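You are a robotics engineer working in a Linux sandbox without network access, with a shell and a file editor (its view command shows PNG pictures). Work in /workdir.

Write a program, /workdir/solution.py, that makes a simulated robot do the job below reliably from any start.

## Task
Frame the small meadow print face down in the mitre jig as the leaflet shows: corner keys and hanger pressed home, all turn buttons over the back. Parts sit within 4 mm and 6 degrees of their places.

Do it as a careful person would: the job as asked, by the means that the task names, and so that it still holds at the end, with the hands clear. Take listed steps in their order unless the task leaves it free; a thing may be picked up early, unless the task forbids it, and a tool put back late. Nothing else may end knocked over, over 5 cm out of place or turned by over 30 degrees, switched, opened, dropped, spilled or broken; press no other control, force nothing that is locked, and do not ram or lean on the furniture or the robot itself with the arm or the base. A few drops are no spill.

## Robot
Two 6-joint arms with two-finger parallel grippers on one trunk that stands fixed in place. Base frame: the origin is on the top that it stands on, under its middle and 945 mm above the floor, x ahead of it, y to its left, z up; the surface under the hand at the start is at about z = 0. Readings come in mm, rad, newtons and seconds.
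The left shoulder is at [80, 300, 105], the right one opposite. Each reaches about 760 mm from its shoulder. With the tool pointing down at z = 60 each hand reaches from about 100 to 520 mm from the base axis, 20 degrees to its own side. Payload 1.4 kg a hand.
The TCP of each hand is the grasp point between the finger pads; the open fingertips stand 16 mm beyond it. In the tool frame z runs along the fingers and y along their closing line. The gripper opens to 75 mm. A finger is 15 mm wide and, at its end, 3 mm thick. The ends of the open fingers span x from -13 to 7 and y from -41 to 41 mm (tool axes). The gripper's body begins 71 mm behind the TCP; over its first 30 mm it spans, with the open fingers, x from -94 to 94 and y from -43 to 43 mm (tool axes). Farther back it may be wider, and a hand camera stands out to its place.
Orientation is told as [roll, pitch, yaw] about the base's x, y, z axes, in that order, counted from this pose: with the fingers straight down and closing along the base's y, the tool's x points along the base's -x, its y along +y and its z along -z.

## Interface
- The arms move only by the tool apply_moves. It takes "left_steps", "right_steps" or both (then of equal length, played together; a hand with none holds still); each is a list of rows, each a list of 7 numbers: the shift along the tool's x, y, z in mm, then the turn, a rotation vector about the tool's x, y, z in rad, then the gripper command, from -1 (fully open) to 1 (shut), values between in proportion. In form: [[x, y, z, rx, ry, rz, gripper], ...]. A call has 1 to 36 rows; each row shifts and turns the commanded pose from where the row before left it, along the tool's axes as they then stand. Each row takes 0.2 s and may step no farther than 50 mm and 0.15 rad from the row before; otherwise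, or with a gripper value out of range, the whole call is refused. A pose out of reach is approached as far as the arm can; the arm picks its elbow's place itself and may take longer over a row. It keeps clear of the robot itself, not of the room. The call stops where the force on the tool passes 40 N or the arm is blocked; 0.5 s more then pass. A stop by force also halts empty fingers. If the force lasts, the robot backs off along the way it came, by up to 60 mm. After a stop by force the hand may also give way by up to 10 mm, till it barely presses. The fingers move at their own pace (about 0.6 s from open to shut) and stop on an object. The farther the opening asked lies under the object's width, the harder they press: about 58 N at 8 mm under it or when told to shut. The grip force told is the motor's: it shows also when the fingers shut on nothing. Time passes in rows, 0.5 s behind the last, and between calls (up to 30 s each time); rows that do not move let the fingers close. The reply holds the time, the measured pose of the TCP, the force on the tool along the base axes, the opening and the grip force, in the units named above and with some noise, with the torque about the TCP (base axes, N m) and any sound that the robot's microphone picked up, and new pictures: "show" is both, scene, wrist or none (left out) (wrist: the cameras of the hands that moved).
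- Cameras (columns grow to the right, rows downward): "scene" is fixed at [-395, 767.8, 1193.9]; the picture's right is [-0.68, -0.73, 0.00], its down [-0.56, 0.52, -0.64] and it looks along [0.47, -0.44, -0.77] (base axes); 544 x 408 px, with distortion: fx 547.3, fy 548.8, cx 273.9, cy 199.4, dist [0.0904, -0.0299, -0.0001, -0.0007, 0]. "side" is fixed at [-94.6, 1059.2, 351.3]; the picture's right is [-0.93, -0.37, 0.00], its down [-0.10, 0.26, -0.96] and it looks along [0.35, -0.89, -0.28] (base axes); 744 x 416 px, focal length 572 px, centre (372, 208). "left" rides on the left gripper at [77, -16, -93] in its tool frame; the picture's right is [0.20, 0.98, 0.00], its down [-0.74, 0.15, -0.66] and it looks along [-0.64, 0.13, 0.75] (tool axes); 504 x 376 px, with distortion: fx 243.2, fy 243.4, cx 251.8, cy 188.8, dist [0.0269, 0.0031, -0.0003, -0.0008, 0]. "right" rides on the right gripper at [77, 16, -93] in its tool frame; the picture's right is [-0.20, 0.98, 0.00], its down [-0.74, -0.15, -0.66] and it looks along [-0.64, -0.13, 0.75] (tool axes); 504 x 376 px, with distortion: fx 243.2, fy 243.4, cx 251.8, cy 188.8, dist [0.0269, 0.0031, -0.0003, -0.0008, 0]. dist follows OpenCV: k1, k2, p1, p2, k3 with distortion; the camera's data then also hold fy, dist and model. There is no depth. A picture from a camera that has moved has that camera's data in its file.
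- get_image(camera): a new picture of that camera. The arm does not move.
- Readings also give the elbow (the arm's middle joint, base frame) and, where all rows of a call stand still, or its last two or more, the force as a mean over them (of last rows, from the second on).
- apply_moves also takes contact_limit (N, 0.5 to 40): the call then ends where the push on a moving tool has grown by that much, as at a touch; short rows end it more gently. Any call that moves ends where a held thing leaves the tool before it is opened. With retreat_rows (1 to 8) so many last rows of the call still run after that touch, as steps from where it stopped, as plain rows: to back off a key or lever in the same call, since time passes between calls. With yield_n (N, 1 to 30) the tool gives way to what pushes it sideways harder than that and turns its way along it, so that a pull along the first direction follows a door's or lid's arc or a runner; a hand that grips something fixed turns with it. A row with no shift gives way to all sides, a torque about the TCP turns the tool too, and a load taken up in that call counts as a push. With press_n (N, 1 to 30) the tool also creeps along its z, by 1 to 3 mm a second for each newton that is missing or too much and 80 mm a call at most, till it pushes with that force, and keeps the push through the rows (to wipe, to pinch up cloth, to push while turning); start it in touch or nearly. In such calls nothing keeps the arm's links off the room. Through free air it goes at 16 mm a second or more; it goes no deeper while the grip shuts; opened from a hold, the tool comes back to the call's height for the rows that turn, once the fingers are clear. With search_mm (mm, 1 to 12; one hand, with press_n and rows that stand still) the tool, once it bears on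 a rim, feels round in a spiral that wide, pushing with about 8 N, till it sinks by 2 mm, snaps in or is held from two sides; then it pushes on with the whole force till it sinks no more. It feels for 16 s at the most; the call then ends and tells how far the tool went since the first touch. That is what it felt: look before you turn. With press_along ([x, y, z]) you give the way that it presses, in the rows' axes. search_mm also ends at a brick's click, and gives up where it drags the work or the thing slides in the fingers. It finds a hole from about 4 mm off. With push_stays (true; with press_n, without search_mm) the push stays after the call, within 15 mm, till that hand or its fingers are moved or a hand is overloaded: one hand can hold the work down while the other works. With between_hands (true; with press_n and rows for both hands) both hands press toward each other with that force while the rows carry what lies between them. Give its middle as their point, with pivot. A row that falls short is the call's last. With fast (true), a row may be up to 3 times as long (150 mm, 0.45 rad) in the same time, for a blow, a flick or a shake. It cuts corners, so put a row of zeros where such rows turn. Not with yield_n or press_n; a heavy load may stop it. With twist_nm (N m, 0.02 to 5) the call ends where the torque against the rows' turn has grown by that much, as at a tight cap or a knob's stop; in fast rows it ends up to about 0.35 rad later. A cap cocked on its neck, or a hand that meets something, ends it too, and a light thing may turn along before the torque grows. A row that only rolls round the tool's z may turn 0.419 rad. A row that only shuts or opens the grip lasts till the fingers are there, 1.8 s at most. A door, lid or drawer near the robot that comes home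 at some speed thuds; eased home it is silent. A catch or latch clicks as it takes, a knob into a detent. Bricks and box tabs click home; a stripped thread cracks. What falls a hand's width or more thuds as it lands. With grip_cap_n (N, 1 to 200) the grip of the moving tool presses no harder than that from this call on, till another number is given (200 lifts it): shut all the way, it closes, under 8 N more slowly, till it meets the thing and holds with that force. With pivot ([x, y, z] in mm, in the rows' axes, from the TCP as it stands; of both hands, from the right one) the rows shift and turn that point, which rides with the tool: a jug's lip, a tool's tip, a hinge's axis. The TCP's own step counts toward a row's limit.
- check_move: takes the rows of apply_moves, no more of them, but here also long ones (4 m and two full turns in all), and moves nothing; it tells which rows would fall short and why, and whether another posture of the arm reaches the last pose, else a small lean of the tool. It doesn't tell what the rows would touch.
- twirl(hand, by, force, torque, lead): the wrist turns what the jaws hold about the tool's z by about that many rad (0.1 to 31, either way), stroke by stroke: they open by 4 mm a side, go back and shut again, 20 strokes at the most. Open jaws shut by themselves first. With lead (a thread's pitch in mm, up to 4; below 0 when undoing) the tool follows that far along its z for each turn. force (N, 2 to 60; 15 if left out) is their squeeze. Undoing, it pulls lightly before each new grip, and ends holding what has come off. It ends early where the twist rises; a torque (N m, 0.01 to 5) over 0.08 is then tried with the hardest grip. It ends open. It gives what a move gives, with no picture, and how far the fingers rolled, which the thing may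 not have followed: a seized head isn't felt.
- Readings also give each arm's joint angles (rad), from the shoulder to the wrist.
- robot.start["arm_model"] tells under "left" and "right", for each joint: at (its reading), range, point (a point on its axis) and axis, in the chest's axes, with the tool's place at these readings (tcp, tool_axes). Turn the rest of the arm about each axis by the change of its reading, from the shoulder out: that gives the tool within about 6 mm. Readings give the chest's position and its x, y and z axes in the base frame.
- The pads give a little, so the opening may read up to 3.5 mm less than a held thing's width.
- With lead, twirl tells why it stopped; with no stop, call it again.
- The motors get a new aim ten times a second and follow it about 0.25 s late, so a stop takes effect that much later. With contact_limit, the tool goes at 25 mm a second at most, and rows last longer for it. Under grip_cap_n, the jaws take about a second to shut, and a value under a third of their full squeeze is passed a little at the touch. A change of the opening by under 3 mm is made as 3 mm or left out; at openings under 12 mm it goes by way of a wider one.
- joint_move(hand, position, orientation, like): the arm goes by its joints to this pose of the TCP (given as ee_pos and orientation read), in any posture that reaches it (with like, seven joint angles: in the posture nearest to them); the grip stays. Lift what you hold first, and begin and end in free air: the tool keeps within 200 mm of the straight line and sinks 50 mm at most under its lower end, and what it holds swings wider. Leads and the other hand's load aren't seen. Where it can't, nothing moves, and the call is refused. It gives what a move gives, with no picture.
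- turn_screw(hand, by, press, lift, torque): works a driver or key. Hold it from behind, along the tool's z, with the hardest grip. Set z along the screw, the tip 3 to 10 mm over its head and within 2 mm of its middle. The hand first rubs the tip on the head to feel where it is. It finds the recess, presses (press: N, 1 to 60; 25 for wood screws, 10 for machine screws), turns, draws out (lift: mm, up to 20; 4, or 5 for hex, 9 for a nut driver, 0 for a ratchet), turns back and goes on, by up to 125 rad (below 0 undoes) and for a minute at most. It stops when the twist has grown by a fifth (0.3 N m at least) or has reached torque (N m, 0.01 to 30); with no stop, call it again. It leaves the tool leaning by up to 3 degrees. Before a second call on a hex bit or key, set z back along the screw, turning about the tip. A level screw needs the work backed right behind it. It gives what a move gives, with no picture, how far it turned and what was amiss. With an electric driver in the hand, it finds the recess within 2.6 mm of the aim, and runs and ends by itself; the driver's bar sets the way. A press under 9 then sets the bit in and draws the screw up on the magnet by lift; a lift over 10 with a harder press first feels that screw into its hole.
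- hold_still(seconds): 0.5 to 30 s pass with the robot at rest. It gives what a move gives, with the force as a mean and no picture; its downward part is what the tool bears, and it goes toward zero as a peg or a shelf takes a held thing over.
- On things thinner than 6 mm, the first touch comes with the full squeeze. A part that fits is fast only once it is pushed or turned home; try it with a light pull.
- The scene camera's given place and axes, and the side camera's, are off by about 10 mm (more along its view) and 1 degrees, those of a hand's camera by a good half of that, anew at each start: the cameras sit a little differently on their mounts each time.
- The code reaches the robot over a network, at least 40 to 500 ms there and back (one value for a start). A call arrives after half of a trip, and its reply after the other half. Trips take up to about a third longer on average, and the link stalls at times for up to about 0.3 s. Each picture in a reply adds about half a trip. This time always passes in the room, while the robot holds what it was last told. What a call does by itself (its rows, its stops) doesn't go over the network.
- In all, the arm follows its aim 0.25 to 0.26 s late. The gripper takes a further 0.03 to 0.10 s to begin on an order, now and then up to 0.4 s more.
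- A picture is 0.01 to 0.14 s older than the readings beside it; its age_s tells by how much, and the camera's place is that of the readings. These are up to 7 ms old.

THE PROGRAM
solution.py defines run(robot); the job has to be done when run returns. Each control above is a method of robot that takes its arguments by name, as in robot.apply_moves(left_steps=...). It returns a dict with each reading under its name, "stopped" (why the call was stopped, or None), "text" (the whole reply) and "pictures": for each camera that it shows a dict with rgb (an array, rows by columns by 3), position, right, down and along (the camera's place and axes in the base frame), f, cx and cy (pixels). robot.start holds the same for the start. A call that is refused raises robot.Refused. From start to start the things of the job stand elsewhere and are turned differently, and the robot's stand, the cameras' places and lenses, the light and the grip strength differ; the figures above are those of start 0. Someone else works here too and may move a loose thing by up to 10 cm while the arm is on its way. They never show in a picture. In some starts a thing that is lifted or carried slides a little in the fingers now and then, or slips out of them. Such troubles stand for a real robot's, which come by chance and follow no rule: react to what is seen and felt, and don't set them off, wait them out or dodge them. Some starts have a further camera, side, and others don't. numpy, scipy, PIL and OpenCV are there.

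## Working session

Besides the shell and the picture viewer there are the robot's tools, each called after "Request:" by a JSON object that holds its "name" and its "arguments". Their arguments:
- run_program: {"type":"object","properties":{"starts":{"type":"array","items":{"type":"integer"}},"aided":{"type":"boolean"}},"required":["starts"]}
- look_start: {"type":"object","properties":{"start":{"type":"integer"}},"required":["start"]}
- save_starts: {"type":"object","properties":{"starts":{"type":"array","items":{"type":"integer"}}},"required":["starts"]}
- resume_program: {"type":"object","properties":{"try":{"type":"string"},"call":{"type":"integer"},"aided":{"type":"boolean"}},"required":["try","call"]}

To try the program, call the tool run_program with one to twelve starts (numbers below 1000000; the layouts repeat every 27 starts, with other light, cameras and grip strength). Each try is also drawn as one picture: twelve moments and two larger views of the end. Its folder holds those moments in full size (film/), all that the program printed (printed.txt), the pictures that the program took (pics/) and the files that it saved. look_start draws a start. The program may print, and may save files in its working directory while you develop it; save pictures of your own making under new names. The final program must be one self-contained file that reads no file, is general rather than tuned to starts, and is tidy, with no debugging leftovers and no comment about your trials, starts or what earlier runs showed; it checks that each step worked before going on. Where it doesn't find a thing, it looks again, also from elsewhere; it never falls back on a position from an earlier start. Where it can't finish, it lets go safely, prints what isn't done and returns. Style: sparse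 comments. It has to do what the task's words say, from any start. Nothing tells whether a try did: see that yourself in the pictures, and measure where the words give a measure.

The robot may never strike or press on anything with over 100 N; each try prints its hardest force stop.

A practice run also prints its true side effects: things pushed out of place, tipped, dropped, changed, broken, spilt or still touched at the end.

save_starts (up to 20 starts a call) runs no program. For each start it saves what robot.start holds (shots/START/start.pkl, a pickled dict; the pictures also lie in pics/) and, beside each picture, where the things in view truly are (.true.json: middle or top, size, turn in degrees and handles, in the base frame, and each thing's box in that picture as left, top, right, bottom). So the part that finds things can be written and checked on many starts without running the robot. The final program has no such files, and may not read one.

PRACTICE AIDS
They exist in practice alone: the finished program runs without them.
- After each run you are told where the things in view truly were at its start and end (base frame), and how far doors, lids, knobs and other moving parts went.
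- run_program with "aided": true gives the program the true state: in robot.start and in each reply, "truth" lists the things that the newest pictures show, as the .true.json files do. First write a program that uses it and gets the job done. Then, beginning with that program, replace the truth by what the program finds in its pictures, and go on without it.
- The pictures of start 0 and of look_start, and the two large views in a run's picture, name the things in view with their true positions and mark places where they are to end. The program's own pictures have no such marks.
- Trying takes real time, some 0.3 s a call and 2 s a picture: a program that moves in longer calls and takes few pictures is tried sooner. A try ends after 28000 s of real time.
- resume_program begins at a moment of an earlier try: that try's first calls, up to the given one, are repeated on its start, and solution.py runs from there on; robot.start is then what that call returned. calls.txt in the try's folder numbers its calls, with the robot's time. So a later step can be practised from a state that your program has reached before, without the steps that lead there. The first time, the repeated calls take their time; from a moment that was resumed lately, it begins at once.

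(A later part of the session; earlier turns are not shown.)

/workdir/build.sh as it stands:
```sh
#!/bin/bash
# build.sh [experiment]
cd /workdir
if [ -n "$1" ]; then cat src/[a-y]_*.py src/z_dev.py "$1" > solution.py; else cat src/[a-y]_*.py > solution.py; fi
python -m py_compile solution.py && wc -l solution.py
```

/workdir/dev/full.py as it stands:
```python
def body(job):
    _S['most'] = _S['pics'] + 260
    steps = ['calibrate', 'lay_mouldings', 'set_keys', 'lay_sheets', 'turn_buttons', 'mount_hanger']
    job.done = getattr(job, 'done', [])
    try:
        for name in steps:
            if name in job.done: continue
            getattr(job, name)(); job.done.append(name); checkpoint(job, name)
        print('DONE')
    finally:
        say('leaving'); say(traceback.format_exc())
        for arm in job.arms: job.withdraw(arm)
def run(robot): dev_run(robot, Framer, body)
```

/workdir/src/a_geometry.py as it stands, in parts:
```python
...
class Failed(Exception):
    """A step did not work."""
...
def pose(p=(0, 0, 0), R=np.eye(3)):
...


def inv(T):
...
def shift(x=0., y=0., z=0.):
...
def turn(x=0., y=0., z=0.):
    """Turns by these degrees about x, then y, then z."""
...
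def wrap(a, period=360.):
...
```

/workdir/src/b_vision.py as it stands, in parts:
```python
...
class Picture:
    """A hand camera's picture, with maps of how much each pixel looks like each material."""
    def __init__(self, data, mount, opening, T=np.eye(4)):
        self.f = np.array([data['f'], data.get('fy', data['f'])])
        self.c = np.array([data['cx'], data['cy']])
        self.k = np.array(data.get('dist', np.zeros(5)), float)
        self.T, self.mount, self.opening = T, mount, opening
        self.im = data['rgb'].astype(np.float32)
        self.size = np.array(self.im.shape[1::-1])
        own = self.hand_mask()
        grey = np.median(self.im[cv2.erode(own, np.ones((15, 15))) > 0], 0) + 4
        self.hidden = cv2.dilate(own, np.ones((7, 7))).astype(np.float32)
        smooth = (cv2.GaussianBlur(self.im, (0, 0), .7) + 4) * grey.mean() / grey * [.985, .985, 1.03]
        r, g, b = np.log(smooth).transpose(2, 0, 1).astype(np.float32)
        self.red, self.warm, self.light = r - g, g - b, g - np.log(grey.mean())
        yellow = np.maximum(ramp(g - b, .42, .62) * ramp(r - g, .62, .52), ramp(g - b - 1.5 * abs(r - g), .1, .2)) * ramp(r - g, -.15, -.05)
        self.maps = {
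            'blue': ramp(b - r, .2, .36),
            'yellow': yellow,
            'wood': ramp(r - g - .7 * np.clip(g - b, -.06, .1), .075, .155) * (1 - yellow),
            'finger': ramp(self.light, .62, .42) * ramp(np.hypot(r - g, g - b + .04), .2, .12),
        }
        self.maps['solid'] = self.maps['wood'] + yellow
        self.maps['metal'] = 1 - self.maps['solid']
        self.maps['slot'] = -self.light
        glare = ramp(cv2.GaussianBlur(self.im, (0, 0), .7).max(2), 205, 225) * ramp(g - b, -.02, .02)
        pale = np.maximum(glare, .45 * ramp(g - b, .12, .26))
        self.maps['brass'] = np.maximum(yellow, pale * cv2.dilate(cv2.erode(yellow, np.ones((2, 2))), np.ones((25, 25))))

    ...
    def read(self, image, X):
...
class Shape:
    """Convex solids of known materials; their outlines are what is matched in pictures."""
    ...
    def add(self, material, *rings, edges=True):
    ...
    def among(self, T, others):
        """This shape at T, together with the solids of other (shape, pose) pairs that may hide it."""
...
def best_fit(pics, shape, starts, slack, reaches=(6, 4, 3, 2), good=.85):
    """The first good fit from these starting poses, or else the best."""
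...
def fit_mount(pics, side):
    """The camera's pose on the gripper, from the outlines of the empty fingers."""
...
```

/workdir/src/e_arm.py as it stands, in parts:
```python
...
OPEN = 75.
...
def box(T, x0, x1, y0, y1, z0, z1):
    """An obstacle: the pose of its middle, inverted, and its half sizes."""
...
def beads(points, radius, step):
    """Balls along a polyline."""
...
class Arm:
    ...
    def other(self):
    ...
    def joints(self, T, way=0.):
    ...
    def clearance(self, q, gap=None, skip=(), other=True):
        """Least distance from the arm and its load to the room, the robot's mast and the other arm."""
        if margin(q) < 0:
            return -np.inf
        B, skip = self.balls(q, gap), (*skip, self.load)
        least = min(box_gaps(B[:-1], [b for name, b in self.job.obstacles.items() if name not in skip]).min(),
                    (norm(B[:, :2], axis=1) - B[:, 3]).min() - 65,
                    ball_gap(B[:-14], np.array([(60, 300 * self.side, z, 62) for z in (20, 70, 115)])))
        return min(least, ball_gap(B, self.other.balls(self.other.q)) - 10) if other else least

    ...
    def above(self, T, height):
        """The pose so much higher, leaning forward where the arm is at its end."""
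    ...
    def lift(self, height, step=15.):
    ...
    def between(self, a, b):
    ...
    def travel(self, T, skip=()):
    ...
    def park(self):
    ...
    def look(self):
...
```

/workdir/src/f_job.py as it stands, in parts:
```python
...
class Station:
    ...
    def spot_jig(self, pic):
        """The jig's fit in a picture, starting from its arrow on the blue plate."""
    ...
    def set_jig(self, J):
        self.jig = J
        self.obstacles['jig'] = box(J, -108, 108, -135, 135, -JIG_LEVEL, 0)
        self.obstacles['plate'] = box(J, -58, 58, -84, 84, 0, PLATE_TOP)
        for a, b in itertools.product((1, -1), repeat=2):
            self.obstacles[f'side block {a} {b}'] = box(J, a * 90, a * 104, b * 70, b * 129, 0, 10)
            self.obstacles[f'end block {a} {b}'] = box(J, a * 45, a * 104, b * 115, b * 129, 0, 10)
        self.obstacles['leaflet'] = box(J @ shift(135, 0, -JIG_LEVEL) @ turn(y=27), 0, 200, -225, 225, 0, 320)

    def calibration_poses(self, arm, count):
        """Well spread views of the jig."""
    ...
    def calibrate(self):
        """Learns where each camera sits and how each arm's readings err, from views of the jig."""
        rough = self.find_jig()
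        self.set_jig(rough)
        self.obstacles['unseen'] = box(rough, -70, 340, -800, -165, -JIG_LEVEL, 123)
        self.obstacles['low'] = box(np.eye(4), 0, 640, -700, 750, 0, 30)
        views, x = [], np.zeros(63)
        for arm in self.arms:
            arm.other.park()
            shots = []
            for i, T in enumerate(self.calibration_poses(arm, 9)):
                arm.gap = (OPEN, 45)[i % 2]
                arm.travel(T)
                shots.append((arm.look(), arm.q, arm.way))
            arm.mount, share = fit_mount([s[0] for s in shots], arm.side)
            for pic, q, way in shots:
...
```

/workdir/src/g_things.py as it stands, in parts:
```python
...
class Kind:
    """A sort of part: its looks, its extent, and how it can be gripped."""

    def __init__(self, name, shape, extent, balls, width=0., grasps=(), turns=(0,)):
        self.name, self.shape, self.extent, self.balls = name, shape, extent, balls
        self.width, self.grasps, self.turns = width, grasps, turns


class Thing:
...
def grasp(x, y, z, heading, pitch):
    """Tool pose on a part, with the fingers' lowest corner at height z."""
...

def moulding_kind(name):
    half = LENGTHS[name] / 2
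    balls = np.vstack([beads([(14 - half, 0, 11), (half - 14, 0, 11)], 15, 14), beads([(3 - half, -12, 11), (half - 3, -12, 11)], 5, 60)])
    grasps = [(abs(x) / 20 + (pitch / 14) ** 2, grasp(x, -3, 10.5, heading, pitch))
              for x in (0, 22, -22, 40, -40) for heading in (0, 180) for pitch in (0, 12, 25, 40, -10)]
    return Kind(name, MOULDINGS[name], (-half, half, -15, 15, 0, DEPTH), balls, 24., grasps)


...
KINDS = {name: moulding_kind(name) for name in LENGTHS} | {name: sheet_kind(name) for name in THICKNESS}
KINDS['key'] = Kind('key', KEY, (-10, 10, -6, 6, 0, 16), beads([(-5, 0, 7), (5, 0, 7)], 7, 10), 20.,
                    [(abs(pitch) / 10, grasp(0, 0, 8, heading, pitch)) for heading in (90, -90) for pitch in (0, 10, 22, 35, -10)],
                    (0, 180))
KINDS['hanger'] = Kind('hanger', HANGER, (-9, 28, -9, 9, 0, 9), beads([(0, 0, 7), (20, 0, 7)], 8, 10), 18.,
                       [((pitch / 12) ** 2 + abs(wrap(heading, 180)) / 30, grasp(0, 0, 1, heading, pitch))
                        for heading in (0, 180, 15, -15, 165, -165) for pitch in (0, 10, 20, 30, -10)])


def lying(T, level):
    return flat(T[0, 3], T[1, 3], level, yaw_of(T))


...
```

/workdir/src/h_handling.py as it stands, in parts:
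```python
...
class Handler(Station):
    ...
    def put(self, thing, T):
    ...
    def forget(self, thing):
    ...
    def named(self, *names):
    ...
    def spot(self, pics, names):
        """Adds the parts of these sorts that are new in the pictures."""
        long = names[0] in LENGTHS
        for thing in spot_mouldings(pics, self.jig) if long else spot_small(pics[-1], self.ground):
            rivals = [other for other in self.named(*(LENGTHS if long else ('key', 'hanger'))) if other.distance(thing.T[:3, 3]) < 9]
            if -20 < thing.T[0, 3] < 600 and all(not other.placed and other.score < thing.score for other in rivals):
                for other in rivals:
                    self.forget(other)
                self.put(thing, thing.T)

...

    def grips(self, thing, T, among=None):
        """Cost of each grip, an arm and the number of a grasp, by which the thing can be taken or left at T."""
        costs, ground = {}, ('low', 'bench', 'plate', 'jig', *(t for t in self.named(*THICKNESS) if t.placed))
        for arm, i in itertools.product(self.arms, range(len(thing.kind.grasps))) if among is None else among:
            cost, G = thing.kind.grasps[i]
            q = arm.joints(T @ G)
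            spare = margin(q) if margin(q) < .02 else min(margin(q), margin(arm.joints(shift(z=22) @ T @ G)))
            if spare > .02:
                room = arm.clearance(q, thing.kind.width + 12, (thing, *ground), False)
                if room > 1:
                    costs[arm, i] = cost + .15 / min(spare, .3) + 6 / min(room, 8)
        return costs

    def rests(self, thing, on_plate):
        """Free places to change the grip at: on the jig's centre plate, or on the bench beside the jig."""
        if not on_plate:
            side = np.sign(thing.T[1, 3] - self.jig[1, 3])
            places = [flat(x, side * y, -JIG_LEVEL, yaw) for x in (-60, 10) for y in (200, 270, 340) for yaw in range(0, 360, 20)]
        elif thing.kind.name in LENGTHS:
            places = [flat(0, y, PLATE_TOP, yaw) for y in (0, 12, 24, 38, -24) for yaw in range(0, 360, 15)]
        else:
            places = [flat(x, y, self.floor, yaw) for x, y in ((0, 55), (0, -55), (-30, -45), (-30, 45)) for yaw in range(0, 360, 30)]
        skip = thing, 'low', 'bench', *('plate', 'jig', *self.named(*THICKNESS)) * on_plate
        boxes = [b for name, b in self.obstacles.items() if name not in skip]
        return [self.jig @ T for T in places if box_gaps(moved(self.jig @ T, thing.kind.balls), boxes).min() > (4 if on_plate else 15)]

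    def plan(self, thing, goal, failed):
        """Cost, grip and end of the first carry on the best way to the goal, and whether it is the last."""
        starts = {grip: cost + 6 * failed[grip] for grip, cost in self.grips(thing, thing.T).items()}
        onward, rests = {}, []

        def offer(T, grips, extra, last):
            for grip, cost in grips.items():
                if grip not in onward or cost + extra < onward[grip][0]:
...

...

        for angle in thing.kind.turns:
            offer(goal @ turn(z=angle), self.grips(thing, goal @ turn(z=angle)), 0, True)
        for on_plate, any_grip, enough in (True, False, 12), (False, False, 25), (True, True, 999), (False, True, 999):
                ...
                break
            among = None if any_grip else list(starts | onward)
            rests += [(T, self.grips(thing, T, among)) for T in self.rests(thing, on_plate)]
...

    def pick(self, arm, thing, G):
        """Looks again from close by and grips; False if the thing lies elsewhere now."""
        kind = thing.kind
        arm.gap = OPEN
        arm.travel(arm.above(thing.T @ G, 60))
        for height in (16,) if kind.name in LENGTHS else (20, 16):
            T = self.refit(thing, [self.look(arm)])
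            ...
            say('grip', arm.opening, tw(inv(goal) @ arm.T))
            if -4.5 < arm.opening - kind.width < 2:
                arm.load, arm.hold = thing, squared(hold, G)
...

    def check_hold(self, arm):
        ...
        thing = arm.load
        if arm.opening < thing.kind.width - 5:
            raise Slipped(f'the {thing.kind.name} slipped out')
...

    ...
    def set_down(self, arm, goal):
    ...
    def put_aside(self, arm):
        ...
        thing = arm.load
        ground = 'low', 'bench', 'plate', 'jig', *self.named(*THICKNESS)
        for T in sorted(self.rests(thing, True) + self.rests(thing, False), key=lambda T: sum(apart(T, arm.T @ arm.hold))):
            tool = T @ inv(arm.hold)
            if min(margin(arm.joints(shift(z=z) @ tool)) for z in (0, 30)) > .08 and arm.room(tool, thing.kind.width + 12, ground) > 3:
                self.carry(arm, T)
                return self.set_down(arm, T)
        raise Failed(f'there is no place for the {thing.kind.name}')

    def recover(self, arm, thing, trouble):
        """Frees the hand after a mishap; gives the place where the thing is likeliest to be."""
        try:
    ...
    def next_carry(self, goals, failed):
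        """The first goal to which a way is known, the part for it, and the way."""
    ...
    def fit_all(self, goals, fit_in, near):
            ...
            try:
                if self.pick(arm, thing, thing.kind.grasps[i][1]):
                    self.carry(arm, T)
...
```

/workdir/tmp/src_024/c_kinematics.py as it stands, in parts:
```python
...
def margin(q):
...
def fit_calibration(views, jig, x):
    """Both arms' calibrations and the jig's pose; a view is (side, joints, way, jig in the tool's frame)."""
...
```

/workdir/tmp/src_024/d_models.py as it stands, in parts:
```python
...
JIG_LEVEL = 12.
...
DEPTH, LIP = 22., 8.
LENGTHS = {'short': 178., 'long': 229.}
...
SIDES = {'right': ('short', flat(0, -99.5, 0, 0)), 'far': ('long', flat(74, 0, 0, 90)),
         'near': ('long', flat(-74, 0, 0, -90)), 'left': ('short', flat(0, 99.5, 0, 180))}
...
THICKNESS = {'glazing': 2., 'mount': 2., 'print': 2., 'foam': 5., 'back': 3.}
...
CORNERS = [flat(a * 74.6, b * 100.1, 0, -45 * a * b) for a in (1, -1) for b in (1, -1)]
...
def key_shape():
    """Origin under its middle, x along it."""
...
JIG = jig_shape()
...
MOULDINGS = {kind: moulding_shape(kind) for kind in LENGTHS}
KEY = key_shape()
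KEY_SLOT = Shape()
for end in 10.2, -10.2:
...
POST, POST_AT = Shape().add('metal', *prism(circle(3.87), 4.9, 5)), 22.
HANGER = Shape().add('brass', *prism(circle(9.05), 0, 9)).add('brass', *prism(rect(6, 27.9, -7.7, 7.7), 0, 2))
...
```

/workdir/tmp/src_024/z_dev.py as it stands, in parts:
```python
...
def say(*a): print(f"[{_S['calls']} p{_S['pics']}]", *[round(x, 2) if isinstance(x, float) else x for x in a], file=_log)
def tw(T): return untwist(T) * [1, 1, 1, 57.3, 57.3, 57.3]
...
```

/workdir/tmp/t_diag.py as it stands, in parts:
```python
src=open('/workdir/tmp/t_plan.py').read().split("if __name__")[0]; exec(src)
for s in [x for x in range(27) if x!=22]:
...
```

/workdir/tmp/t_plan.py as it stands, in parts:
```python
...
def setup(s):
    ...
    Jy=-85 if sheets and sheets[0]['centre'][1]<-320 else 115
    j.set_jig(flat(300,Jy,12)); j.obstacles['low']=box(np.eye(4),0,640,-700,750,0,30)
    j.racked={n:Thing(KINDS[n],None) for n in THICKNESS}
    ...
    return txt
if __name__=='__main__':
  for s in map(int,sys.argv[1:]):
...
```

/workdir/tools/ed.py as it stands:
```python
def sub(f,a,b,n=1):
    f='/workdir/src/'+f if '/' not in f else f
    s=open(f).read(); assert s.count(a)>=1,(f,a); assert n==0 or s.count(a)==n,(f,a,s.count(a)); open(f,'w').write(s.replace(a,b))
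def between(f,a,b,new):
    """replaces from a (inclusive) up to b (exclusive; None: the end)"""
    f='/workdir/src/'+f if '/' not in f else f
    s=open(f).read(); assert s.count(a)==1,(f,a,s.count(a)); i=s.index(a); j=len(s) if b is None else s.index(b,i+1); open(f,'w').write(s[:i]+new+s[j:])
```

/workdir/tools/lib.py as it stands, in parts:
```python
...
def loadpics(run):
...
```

```bash
cd /workdir && cat > tmp/e1.py <<'EOF'
exec(open('/workdir/tools/ed.py').read())
sub('b_vision.py',"        self.maps['slot'] = -self.light\n","        self.maps['slot'], self.maps['paper'] = -self.light, 2 * self.light\n")
sub('d_models.py',"KEY = key_shape()\n","""LEAFLET = Shape().add('paper', *[[(x, -210, 5.5), (x, 210, 5.5), (x + 149, 210, 263.5), (x + 149, -210, 263.5)] for x in (0, .2)])
KEY = key_shape()
""")
sub('f_job.py',"        self.obstacles['leaflet'] = box(J @ shift(135, 0, -JIG_LEVEL) @ turn(y=27), 0, 200, -225, 225, 0, 320)\n",
"""        self.set_leaflet(J @ shift(125, 0, -JIG_LEVEL), 260)

    def set_leaflet(self, T, half):
        self.obstacles['leaflet'] = box(T @ turn(y=30), -5, 200, -half, half, 0, 310)

    def find_leaflet(self, pics):
        starts = [self.jig @ shift(138, y, -JIG_LEVEL) for y in (0, 28, -28, 56, -56)]
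        fit = best_fit(pics, LEAFLET.among(starts[0], [(JIG, self.jig)]), starts, [10, 20, 0, 0, 0, 3], (25, 16, 10, 6, 3, 2), .6)
        say('leaflet', fit.share, tw(inv(self.jig) @ fit.T))
        if fit.share > .42:
            self.set_leaflet(fit.T, 212)
""")
between('f_job.py',"        views, x = [], np.zeros(63)\n",None,"""        views, pics, x = [], [], np.zeros(63)
        for arm in self.arms:
            arm.other.park()
            shots = []
            for i, T in enumerate(self.calibration_poses(arm, 9)):
                arm.gap = (OPEN, 45)[i % 2]
                arm.travel(T)
                shots.append((arm.look(), arm.q, arm.way))
            arm.mount, share = fit_mount([s[0] for s in shots], arm.side)
            for pic, q, way in shots:
                pic = Picture(pic.data, arm.mount, pic.opening, arm.cal.pose(q, way) @ arm.mount)
                fit = self.spot_jig(pic)
                if fit:
                    views.append((arm.side, q, way, arm.mount @ inv(pic.T) @ fit.T))
                    pics.append(pic)
            if share < .5 or sum(v[0] == arm.side for v in views) < 5:
                raise Failed(f'the {arm.name} camera could not be calibrated')
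            for _ in range(2):
                x, cals, J = fit_calibration(views, rough, x)
            self.left.cal, self.right.cal = cals[1], cals[-1]
            self.set_jig(J)
            arm.gap = OPEN
            arm.park()
        for pic, (*_, seen) in zip(pics, views):
            pic.T = self.jig @ inv(seen) @ pic.mount
        self.find_leaflet(pics)
        self.calibrated = True


""")
sub('e_arm.py',"np.array([(60, 300 * self.side, z, 62) for z in (20, 70, 115)])","np.array([(60, 300 * self.side, *ball) for ball in ((15, 46), (55, 46), (105, 60))])")
sub('g_things.py',"""    \"\"\"A sort of part: its looks, its extent, and how it can be gripped.\"\"\"

    def __init__(self, name, shape, extent, balls, width=0., grasps=(), turns=(0,)):
        self.name, self.shape, self.extent, self.balls = name, shape, extent, balls
        self.width, self.grasps, self.turns = width, grasps, turns
""","""    \"\"\"A sort of part: its looks, its extent, and its grasps; the rough ones only get it out of a tight spot.\"\"\"

    def __init__(self, name, shape, extent, balls, width, grasps, rough=(), turns=(0,)):
        self.name, self.shape, self.extent, self.balls, self.width, self.turns = name, shape, extent, balls, width, turns
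        self.grasps, self.exact = [*grasps, *rough], len(grasps)
""")
between('g_things.py',"KINDS['key'] =","\n\ndef lying","""KINDS['key'] = Kind('key', KEY, (-10, 10, -6, 6, 0, 16), beads([(-5, 0, 7), (5, 0, 7)], 7, 10), 20.,
                    [(abs(pitch) / 10, grasp(0, 0, 8, heading, pitch)) for heading in (90, -90) for pitch in (0, 10, 22, 35, -10)],
                    rough_grasps(6), (0, 180))
KINDS['hanger'] = Kind('hanger', HANGER, (-9, 28, -9, 9, 0, 9), beads([(0, 0, 7), (20, 0, 7)], 8, 10), 18.,
                       [((pitch / 12) ** 2 + abs(wrap(heading, 180)) / 30, grasp(0, 0, 1, heading, pitch))
                        for heading in (0, 180, 15, -15, 165, -165) for pitch in (0, 10, 20, 30, -10)], rough_grasps(3))
""")
sub('g_things.py',"def moulding_kind(name):","""def rough_grasps(z):
    return [(2 + abs(pitch) / 15 + 3 * (heading % 90 > 0), grasp(0, 0, z, heading, pitch))
            for heading in range(0, 360, 18) for pitch in (0, 18, 35, 50, -20)]


def moulding_kind(name):""")
between('h_handling.py',"    def grips(self","    def rests(self","""    def grips(self, thing, T, among=None):
        \"\"\"Cost of each grip, an arm and the number of a grasp, by which the thing can be taken or left at T.\"\"\"
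        costs, skip = {}, (thing, *self.beneath(T))
        for arm, i in itertools.product(self.arms, range(len(thing.kind.grasps))) if among is None else among:
            cost, G = thing.kind.grasps[i]
            q = arm.joints(T @ G)
            spare = margin(q) if margin(q) < .02 else min(margin(q), margin(arm.joints(shift(z=22) @ T @ G)))
            if spare > .02:
                room = arm.clearance(q, thing.kind.width + 14, skip, False)
                if room > 1:
                    costs[arm, i] = cost + .15 / min(spare, .3) + 18 / min(room, 9) - 1.5
        return costs

    def beneath(self, T):
        \"\"\"The obstacles on which a thing at T may rest.\"\"\"
        return 'low', 'bench', *('plate', 'jig', *(t for t in self.named(*THICKNESS) if t.placed)) * bool(T[2, 3] > JIG_LEVEL / 2)

""")
sub('h_handling.py',"        skip = thing, 'low', 'bench', *('plate', 'jig', *self.named(*THICKNESS)) * on_plate\n","        skip = thing, *self.beneath(self.jig @ places[0])\n")
sub('h_handling.py',"""        onward, rests = {}, []
""","""        exact = list(itertools.product(self.arms, range(thing.kind.exact)))
        starts = {grip: cost for grip, cost in starts.items() if grip in exact or cost < min(starts.values()) + 2}
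        onward, rests = {}, []
""")
sub('h_handling.py',"self.grips(thing, goal @ turn(z=angle)), 0, True)","self.grips(thing, goal @ turn(z=angle), exact), 0, True)")
sub('h_handling.py',"among = None if any_grip else list(starts | onward)","among = list(dict.fromkeys([*starts, *(exact if any_grip else onward)]))")
sub('h_handling.py',"""        ground = 'low', 'bench', 'plate', 'jig', *self.named(*THICKNESS)
""","")
sub('h_handling.py',"arm.room(tool, thing.kind.width + 12, ground) > 3","arm.room(tool, thing.kind.width + 12, self.beneath(T)) > 3")
EOF
python tmp/e1.py && sed -i "s/    j.set_jig(flat(300,Jy,12));/    j.set_jig(flat(300,Jy,12)); j.set_leaflet(j.jig@shift(135,45 if s==13 else 0,-12),212);/" tmp/t_plan.py && (OMP_NUM_THREADS=1 python tmp/t_plan.py 0 1 2 3 4 5 6 7 8 9 10 11 12 > tmp/p1.txt 2>&1 &  OMP_NUM_THREADS=1 python tmp/t_plan.py 13 14 15 16 17 18 19 20 21 23 24 25 26 > tmp/p2.txt 2>&1; wait); cat tmp/p1.txt tmp/p2.txt
```

```text
0 115.0 [2, 2, 4, 1] LLLL LRrLR 8 9 7 8 9 R
1 -85.0 [2, 2, 4, 1] l(9 s)RRLlR RRRR 8 4 8 5 2 R
2 -85.0 [2, 2, 4, 1] RlRLlR RRRrR 8 5 9 7 2 R
3 115.0 [2, 2, 4, 1] L(6 s)LLL LRLrL 9 9 9 9 9 rL
4 -85.0 [2, 2, 4, 1] l(11 s)RLLL RRRrR 9 8 9 9 8 R
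5 -85.0 [2, 2, 4, 1] RlRLL RRRR 9 8 9 9 8 R
6 -85.0 [2, 2, 3, 1] l(9 s)RRLlR RRR 10 10 10 10 9 R
7 115.0 [2, 2, 4, 1] LLLlL LRrLR 5 7 4 5 7 R
8 -85.0 [2, 2, 3, 1] l(8 s)RRLlR RLrR 9 9 10 9 9 rR
9 -85.0 [2, 2, 4, 1] l(8 s)RRLlR RRRR 8 8 8 8 8 R
10 115.0 [2, 2, 3, 0] LLlLlL LRrL 8 8 8 8 8
11 115.0 [2, 2, 4, 1] LLLlL rLRrLrL 11 11 10 11 11 R
12 115.0 [2, 2, 4, 1] LLLlL LRrLrL 8 8 6 8 8 R
13 -85.0 [2, 2, 4, 1] l(7 s)RRLlR RRrRrR 9 9 9 9 8 rR
14 115.0 [2, 2, 4, 1] LLLlL LRrLR 9 9 8 9 9 R
15 -85.0 [2, 2, 4, 1] l(10 s)RRLlR RRRL 8 5 8 5 2 R
16 115.0 [2, 2, 4, 1] LLLlL LRLR 8 8 8 8 9 R
17 -85.0 [2, 2, 4, 1] l(10 s)RRlRlR RRRrR 10 9 10 9 9 R
18 115.0 [2, 2, 4, 1] LLLlL LRLR 10 11 9 11 11 R
19 -85.0 [2, 2, 4, 1] l(8 s)RRLL RRRrR 9 8 10 9 7 R
20 -85.0 [2, 2, 4, 1] l(9 s)RLLlR RRRR 8 5 7 7 5 R
21 -85.0 [2, 2, 3, 1] l(8 s)RRlRlR RRR 8 6 8 7 5 L
23 115.0 [2, 2, 4, 1] LLLlL LRrLR 7 8 5 8 8 R
24 -85.0 [2, 2, 4, 1] l(8 s)RRLlR RRRR 10 9 10 9 9 R
25 -85.0 [2, 2, 4, 1] RRLlR RRRrR 8 8 8 8 8 R
26 115.0 [2, 2, 4, 1] LLLlL rLRrLR 7 9 5 8 9 L
```

```bash
cd /workdir && cat > tmp/e2.py <<'EOF'
exec(open('/workdir/tools/ed.py').read())
sub('h_handling.py',"""    def pick(self, arm, thing, G):
        \"\"\"Looks again from close by and grips; False if the thing lies elsewhere now.\"\"\"
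        kind = thing.kind
        arm.gap = OPEN
        arm.travel(arm.above(thing.T @ G, 60))
""","""    def pick(self, arm, thing, i):
        \"\"\"Looks again from close by and grips; False if the thing lies elsewhere now.\"\"\"
        kind, G = thing.kind, thing.kind.grasps[i][1]
        hover = arm.above(thing.T @ G, 60)
        arm.gap = OPEN if arm.room(hover, OPEN) > 8 else kind.width + 15
        arm.travel(hover)
""")
sub('h_handling.py',"if -4.5 < arm.opening - kind.width < 2:","if (-4.5 < arm.opening - kind.width < 2) if i < kind.exact else (5 < arm.opening < 26):")
sub('h_handling.py',"if arm.opening < thing.kind.width - 5:","if arm.opening < thing.kind.width / 4:")
sub('h_handling.py',"if self.pick(arm, thing, thing.kind.grasps[i][1]):","if self.pick(arm, thing, i):")
sub('h_handling.py',"""                        self.set_down(arm, T)
                    elif""","""                        self.set_down(arm, T)
                        if i >= thing.kind.exact:
                            self.forget(thing)
                            near, spread = T[:3, 3], 60.
                    elif""")
EOF
python tmp/e2.py && cat > tmp/t_mock.py <<'EOF'
src=open('/workdir/tmp/t_plan.py').read().split("if __name__")[0]; exec(src)
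import traceback
_S={'calls':0}
j=setup(2); P=loadpics('024_start2')
j.robot.r['pictures']={'left':P[36].data,'right':P[53].data}; j.calibrated=True
for a in j.arms: a.aim_known=True; a.park(); a.look()
for t in j.named(*LENGTHS): j.forget(t)
for name,slot in SIDES.values(): t=Thing(KINDS[name],None); j.put(t,j.jig@slot); t.placed=True
def attempt(f,*a):
    try: print(f.__name__,f(*a))
    except Failed as e: print(f.__name__,'Failed',e)
goal=j.jig@CORNERS[0]@shift(z=16)
k,thing,((arm,i),T,last)=j.next_carry([('key',goal)],Counter())
attempt(j.pick,arm,thing,i)
arm.load,arm.hold=thing,inv(thing.kind.grasps[i][1]); arm.gap=20; arm.lift(60)
attempt(j.carry,arm,T); attempt(j.press_key,arm,T)
print(arm.load, j.robot.n)
arm.load=thing; arm.gap=20; print(j.recover(arm,thing,Failed('x')), thing.T[:3,3])
attempt(j.search,{'key':5},np.array([300,-300,0.]))
thing=j.named('hanger')[0]; goal=j.jig@shift(POST_AT,0,DEPTH)
k,thing,((arm,i),T,last)=j.next_carry([('hanger',goal)],Counter())
arm.load,arm.hold=thing,inv(thing.kind.grasps[i][1]); arm.gap=18
attempt(j.carry,arm,T); attempt(j.press_hanger,arm,T)
for a in j.arms: attempt(j.withdraw,a)
EOF
python tmp/t_mock.py; python -m pyflakes --version; ./build.sh dev/full.py
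```

```text
pick Failed the key is gone
carry None
press_key Failed the key is not where it was put
None 249
[301.63 -31.85  17.1 ] [301.63 -31.85  17.1 ]
search None
carry None
press_hanger Failed the hanger is not where it was put
withdraw None
withdraw None
2075 solution.py
python3.13: No module named pyflakes
```

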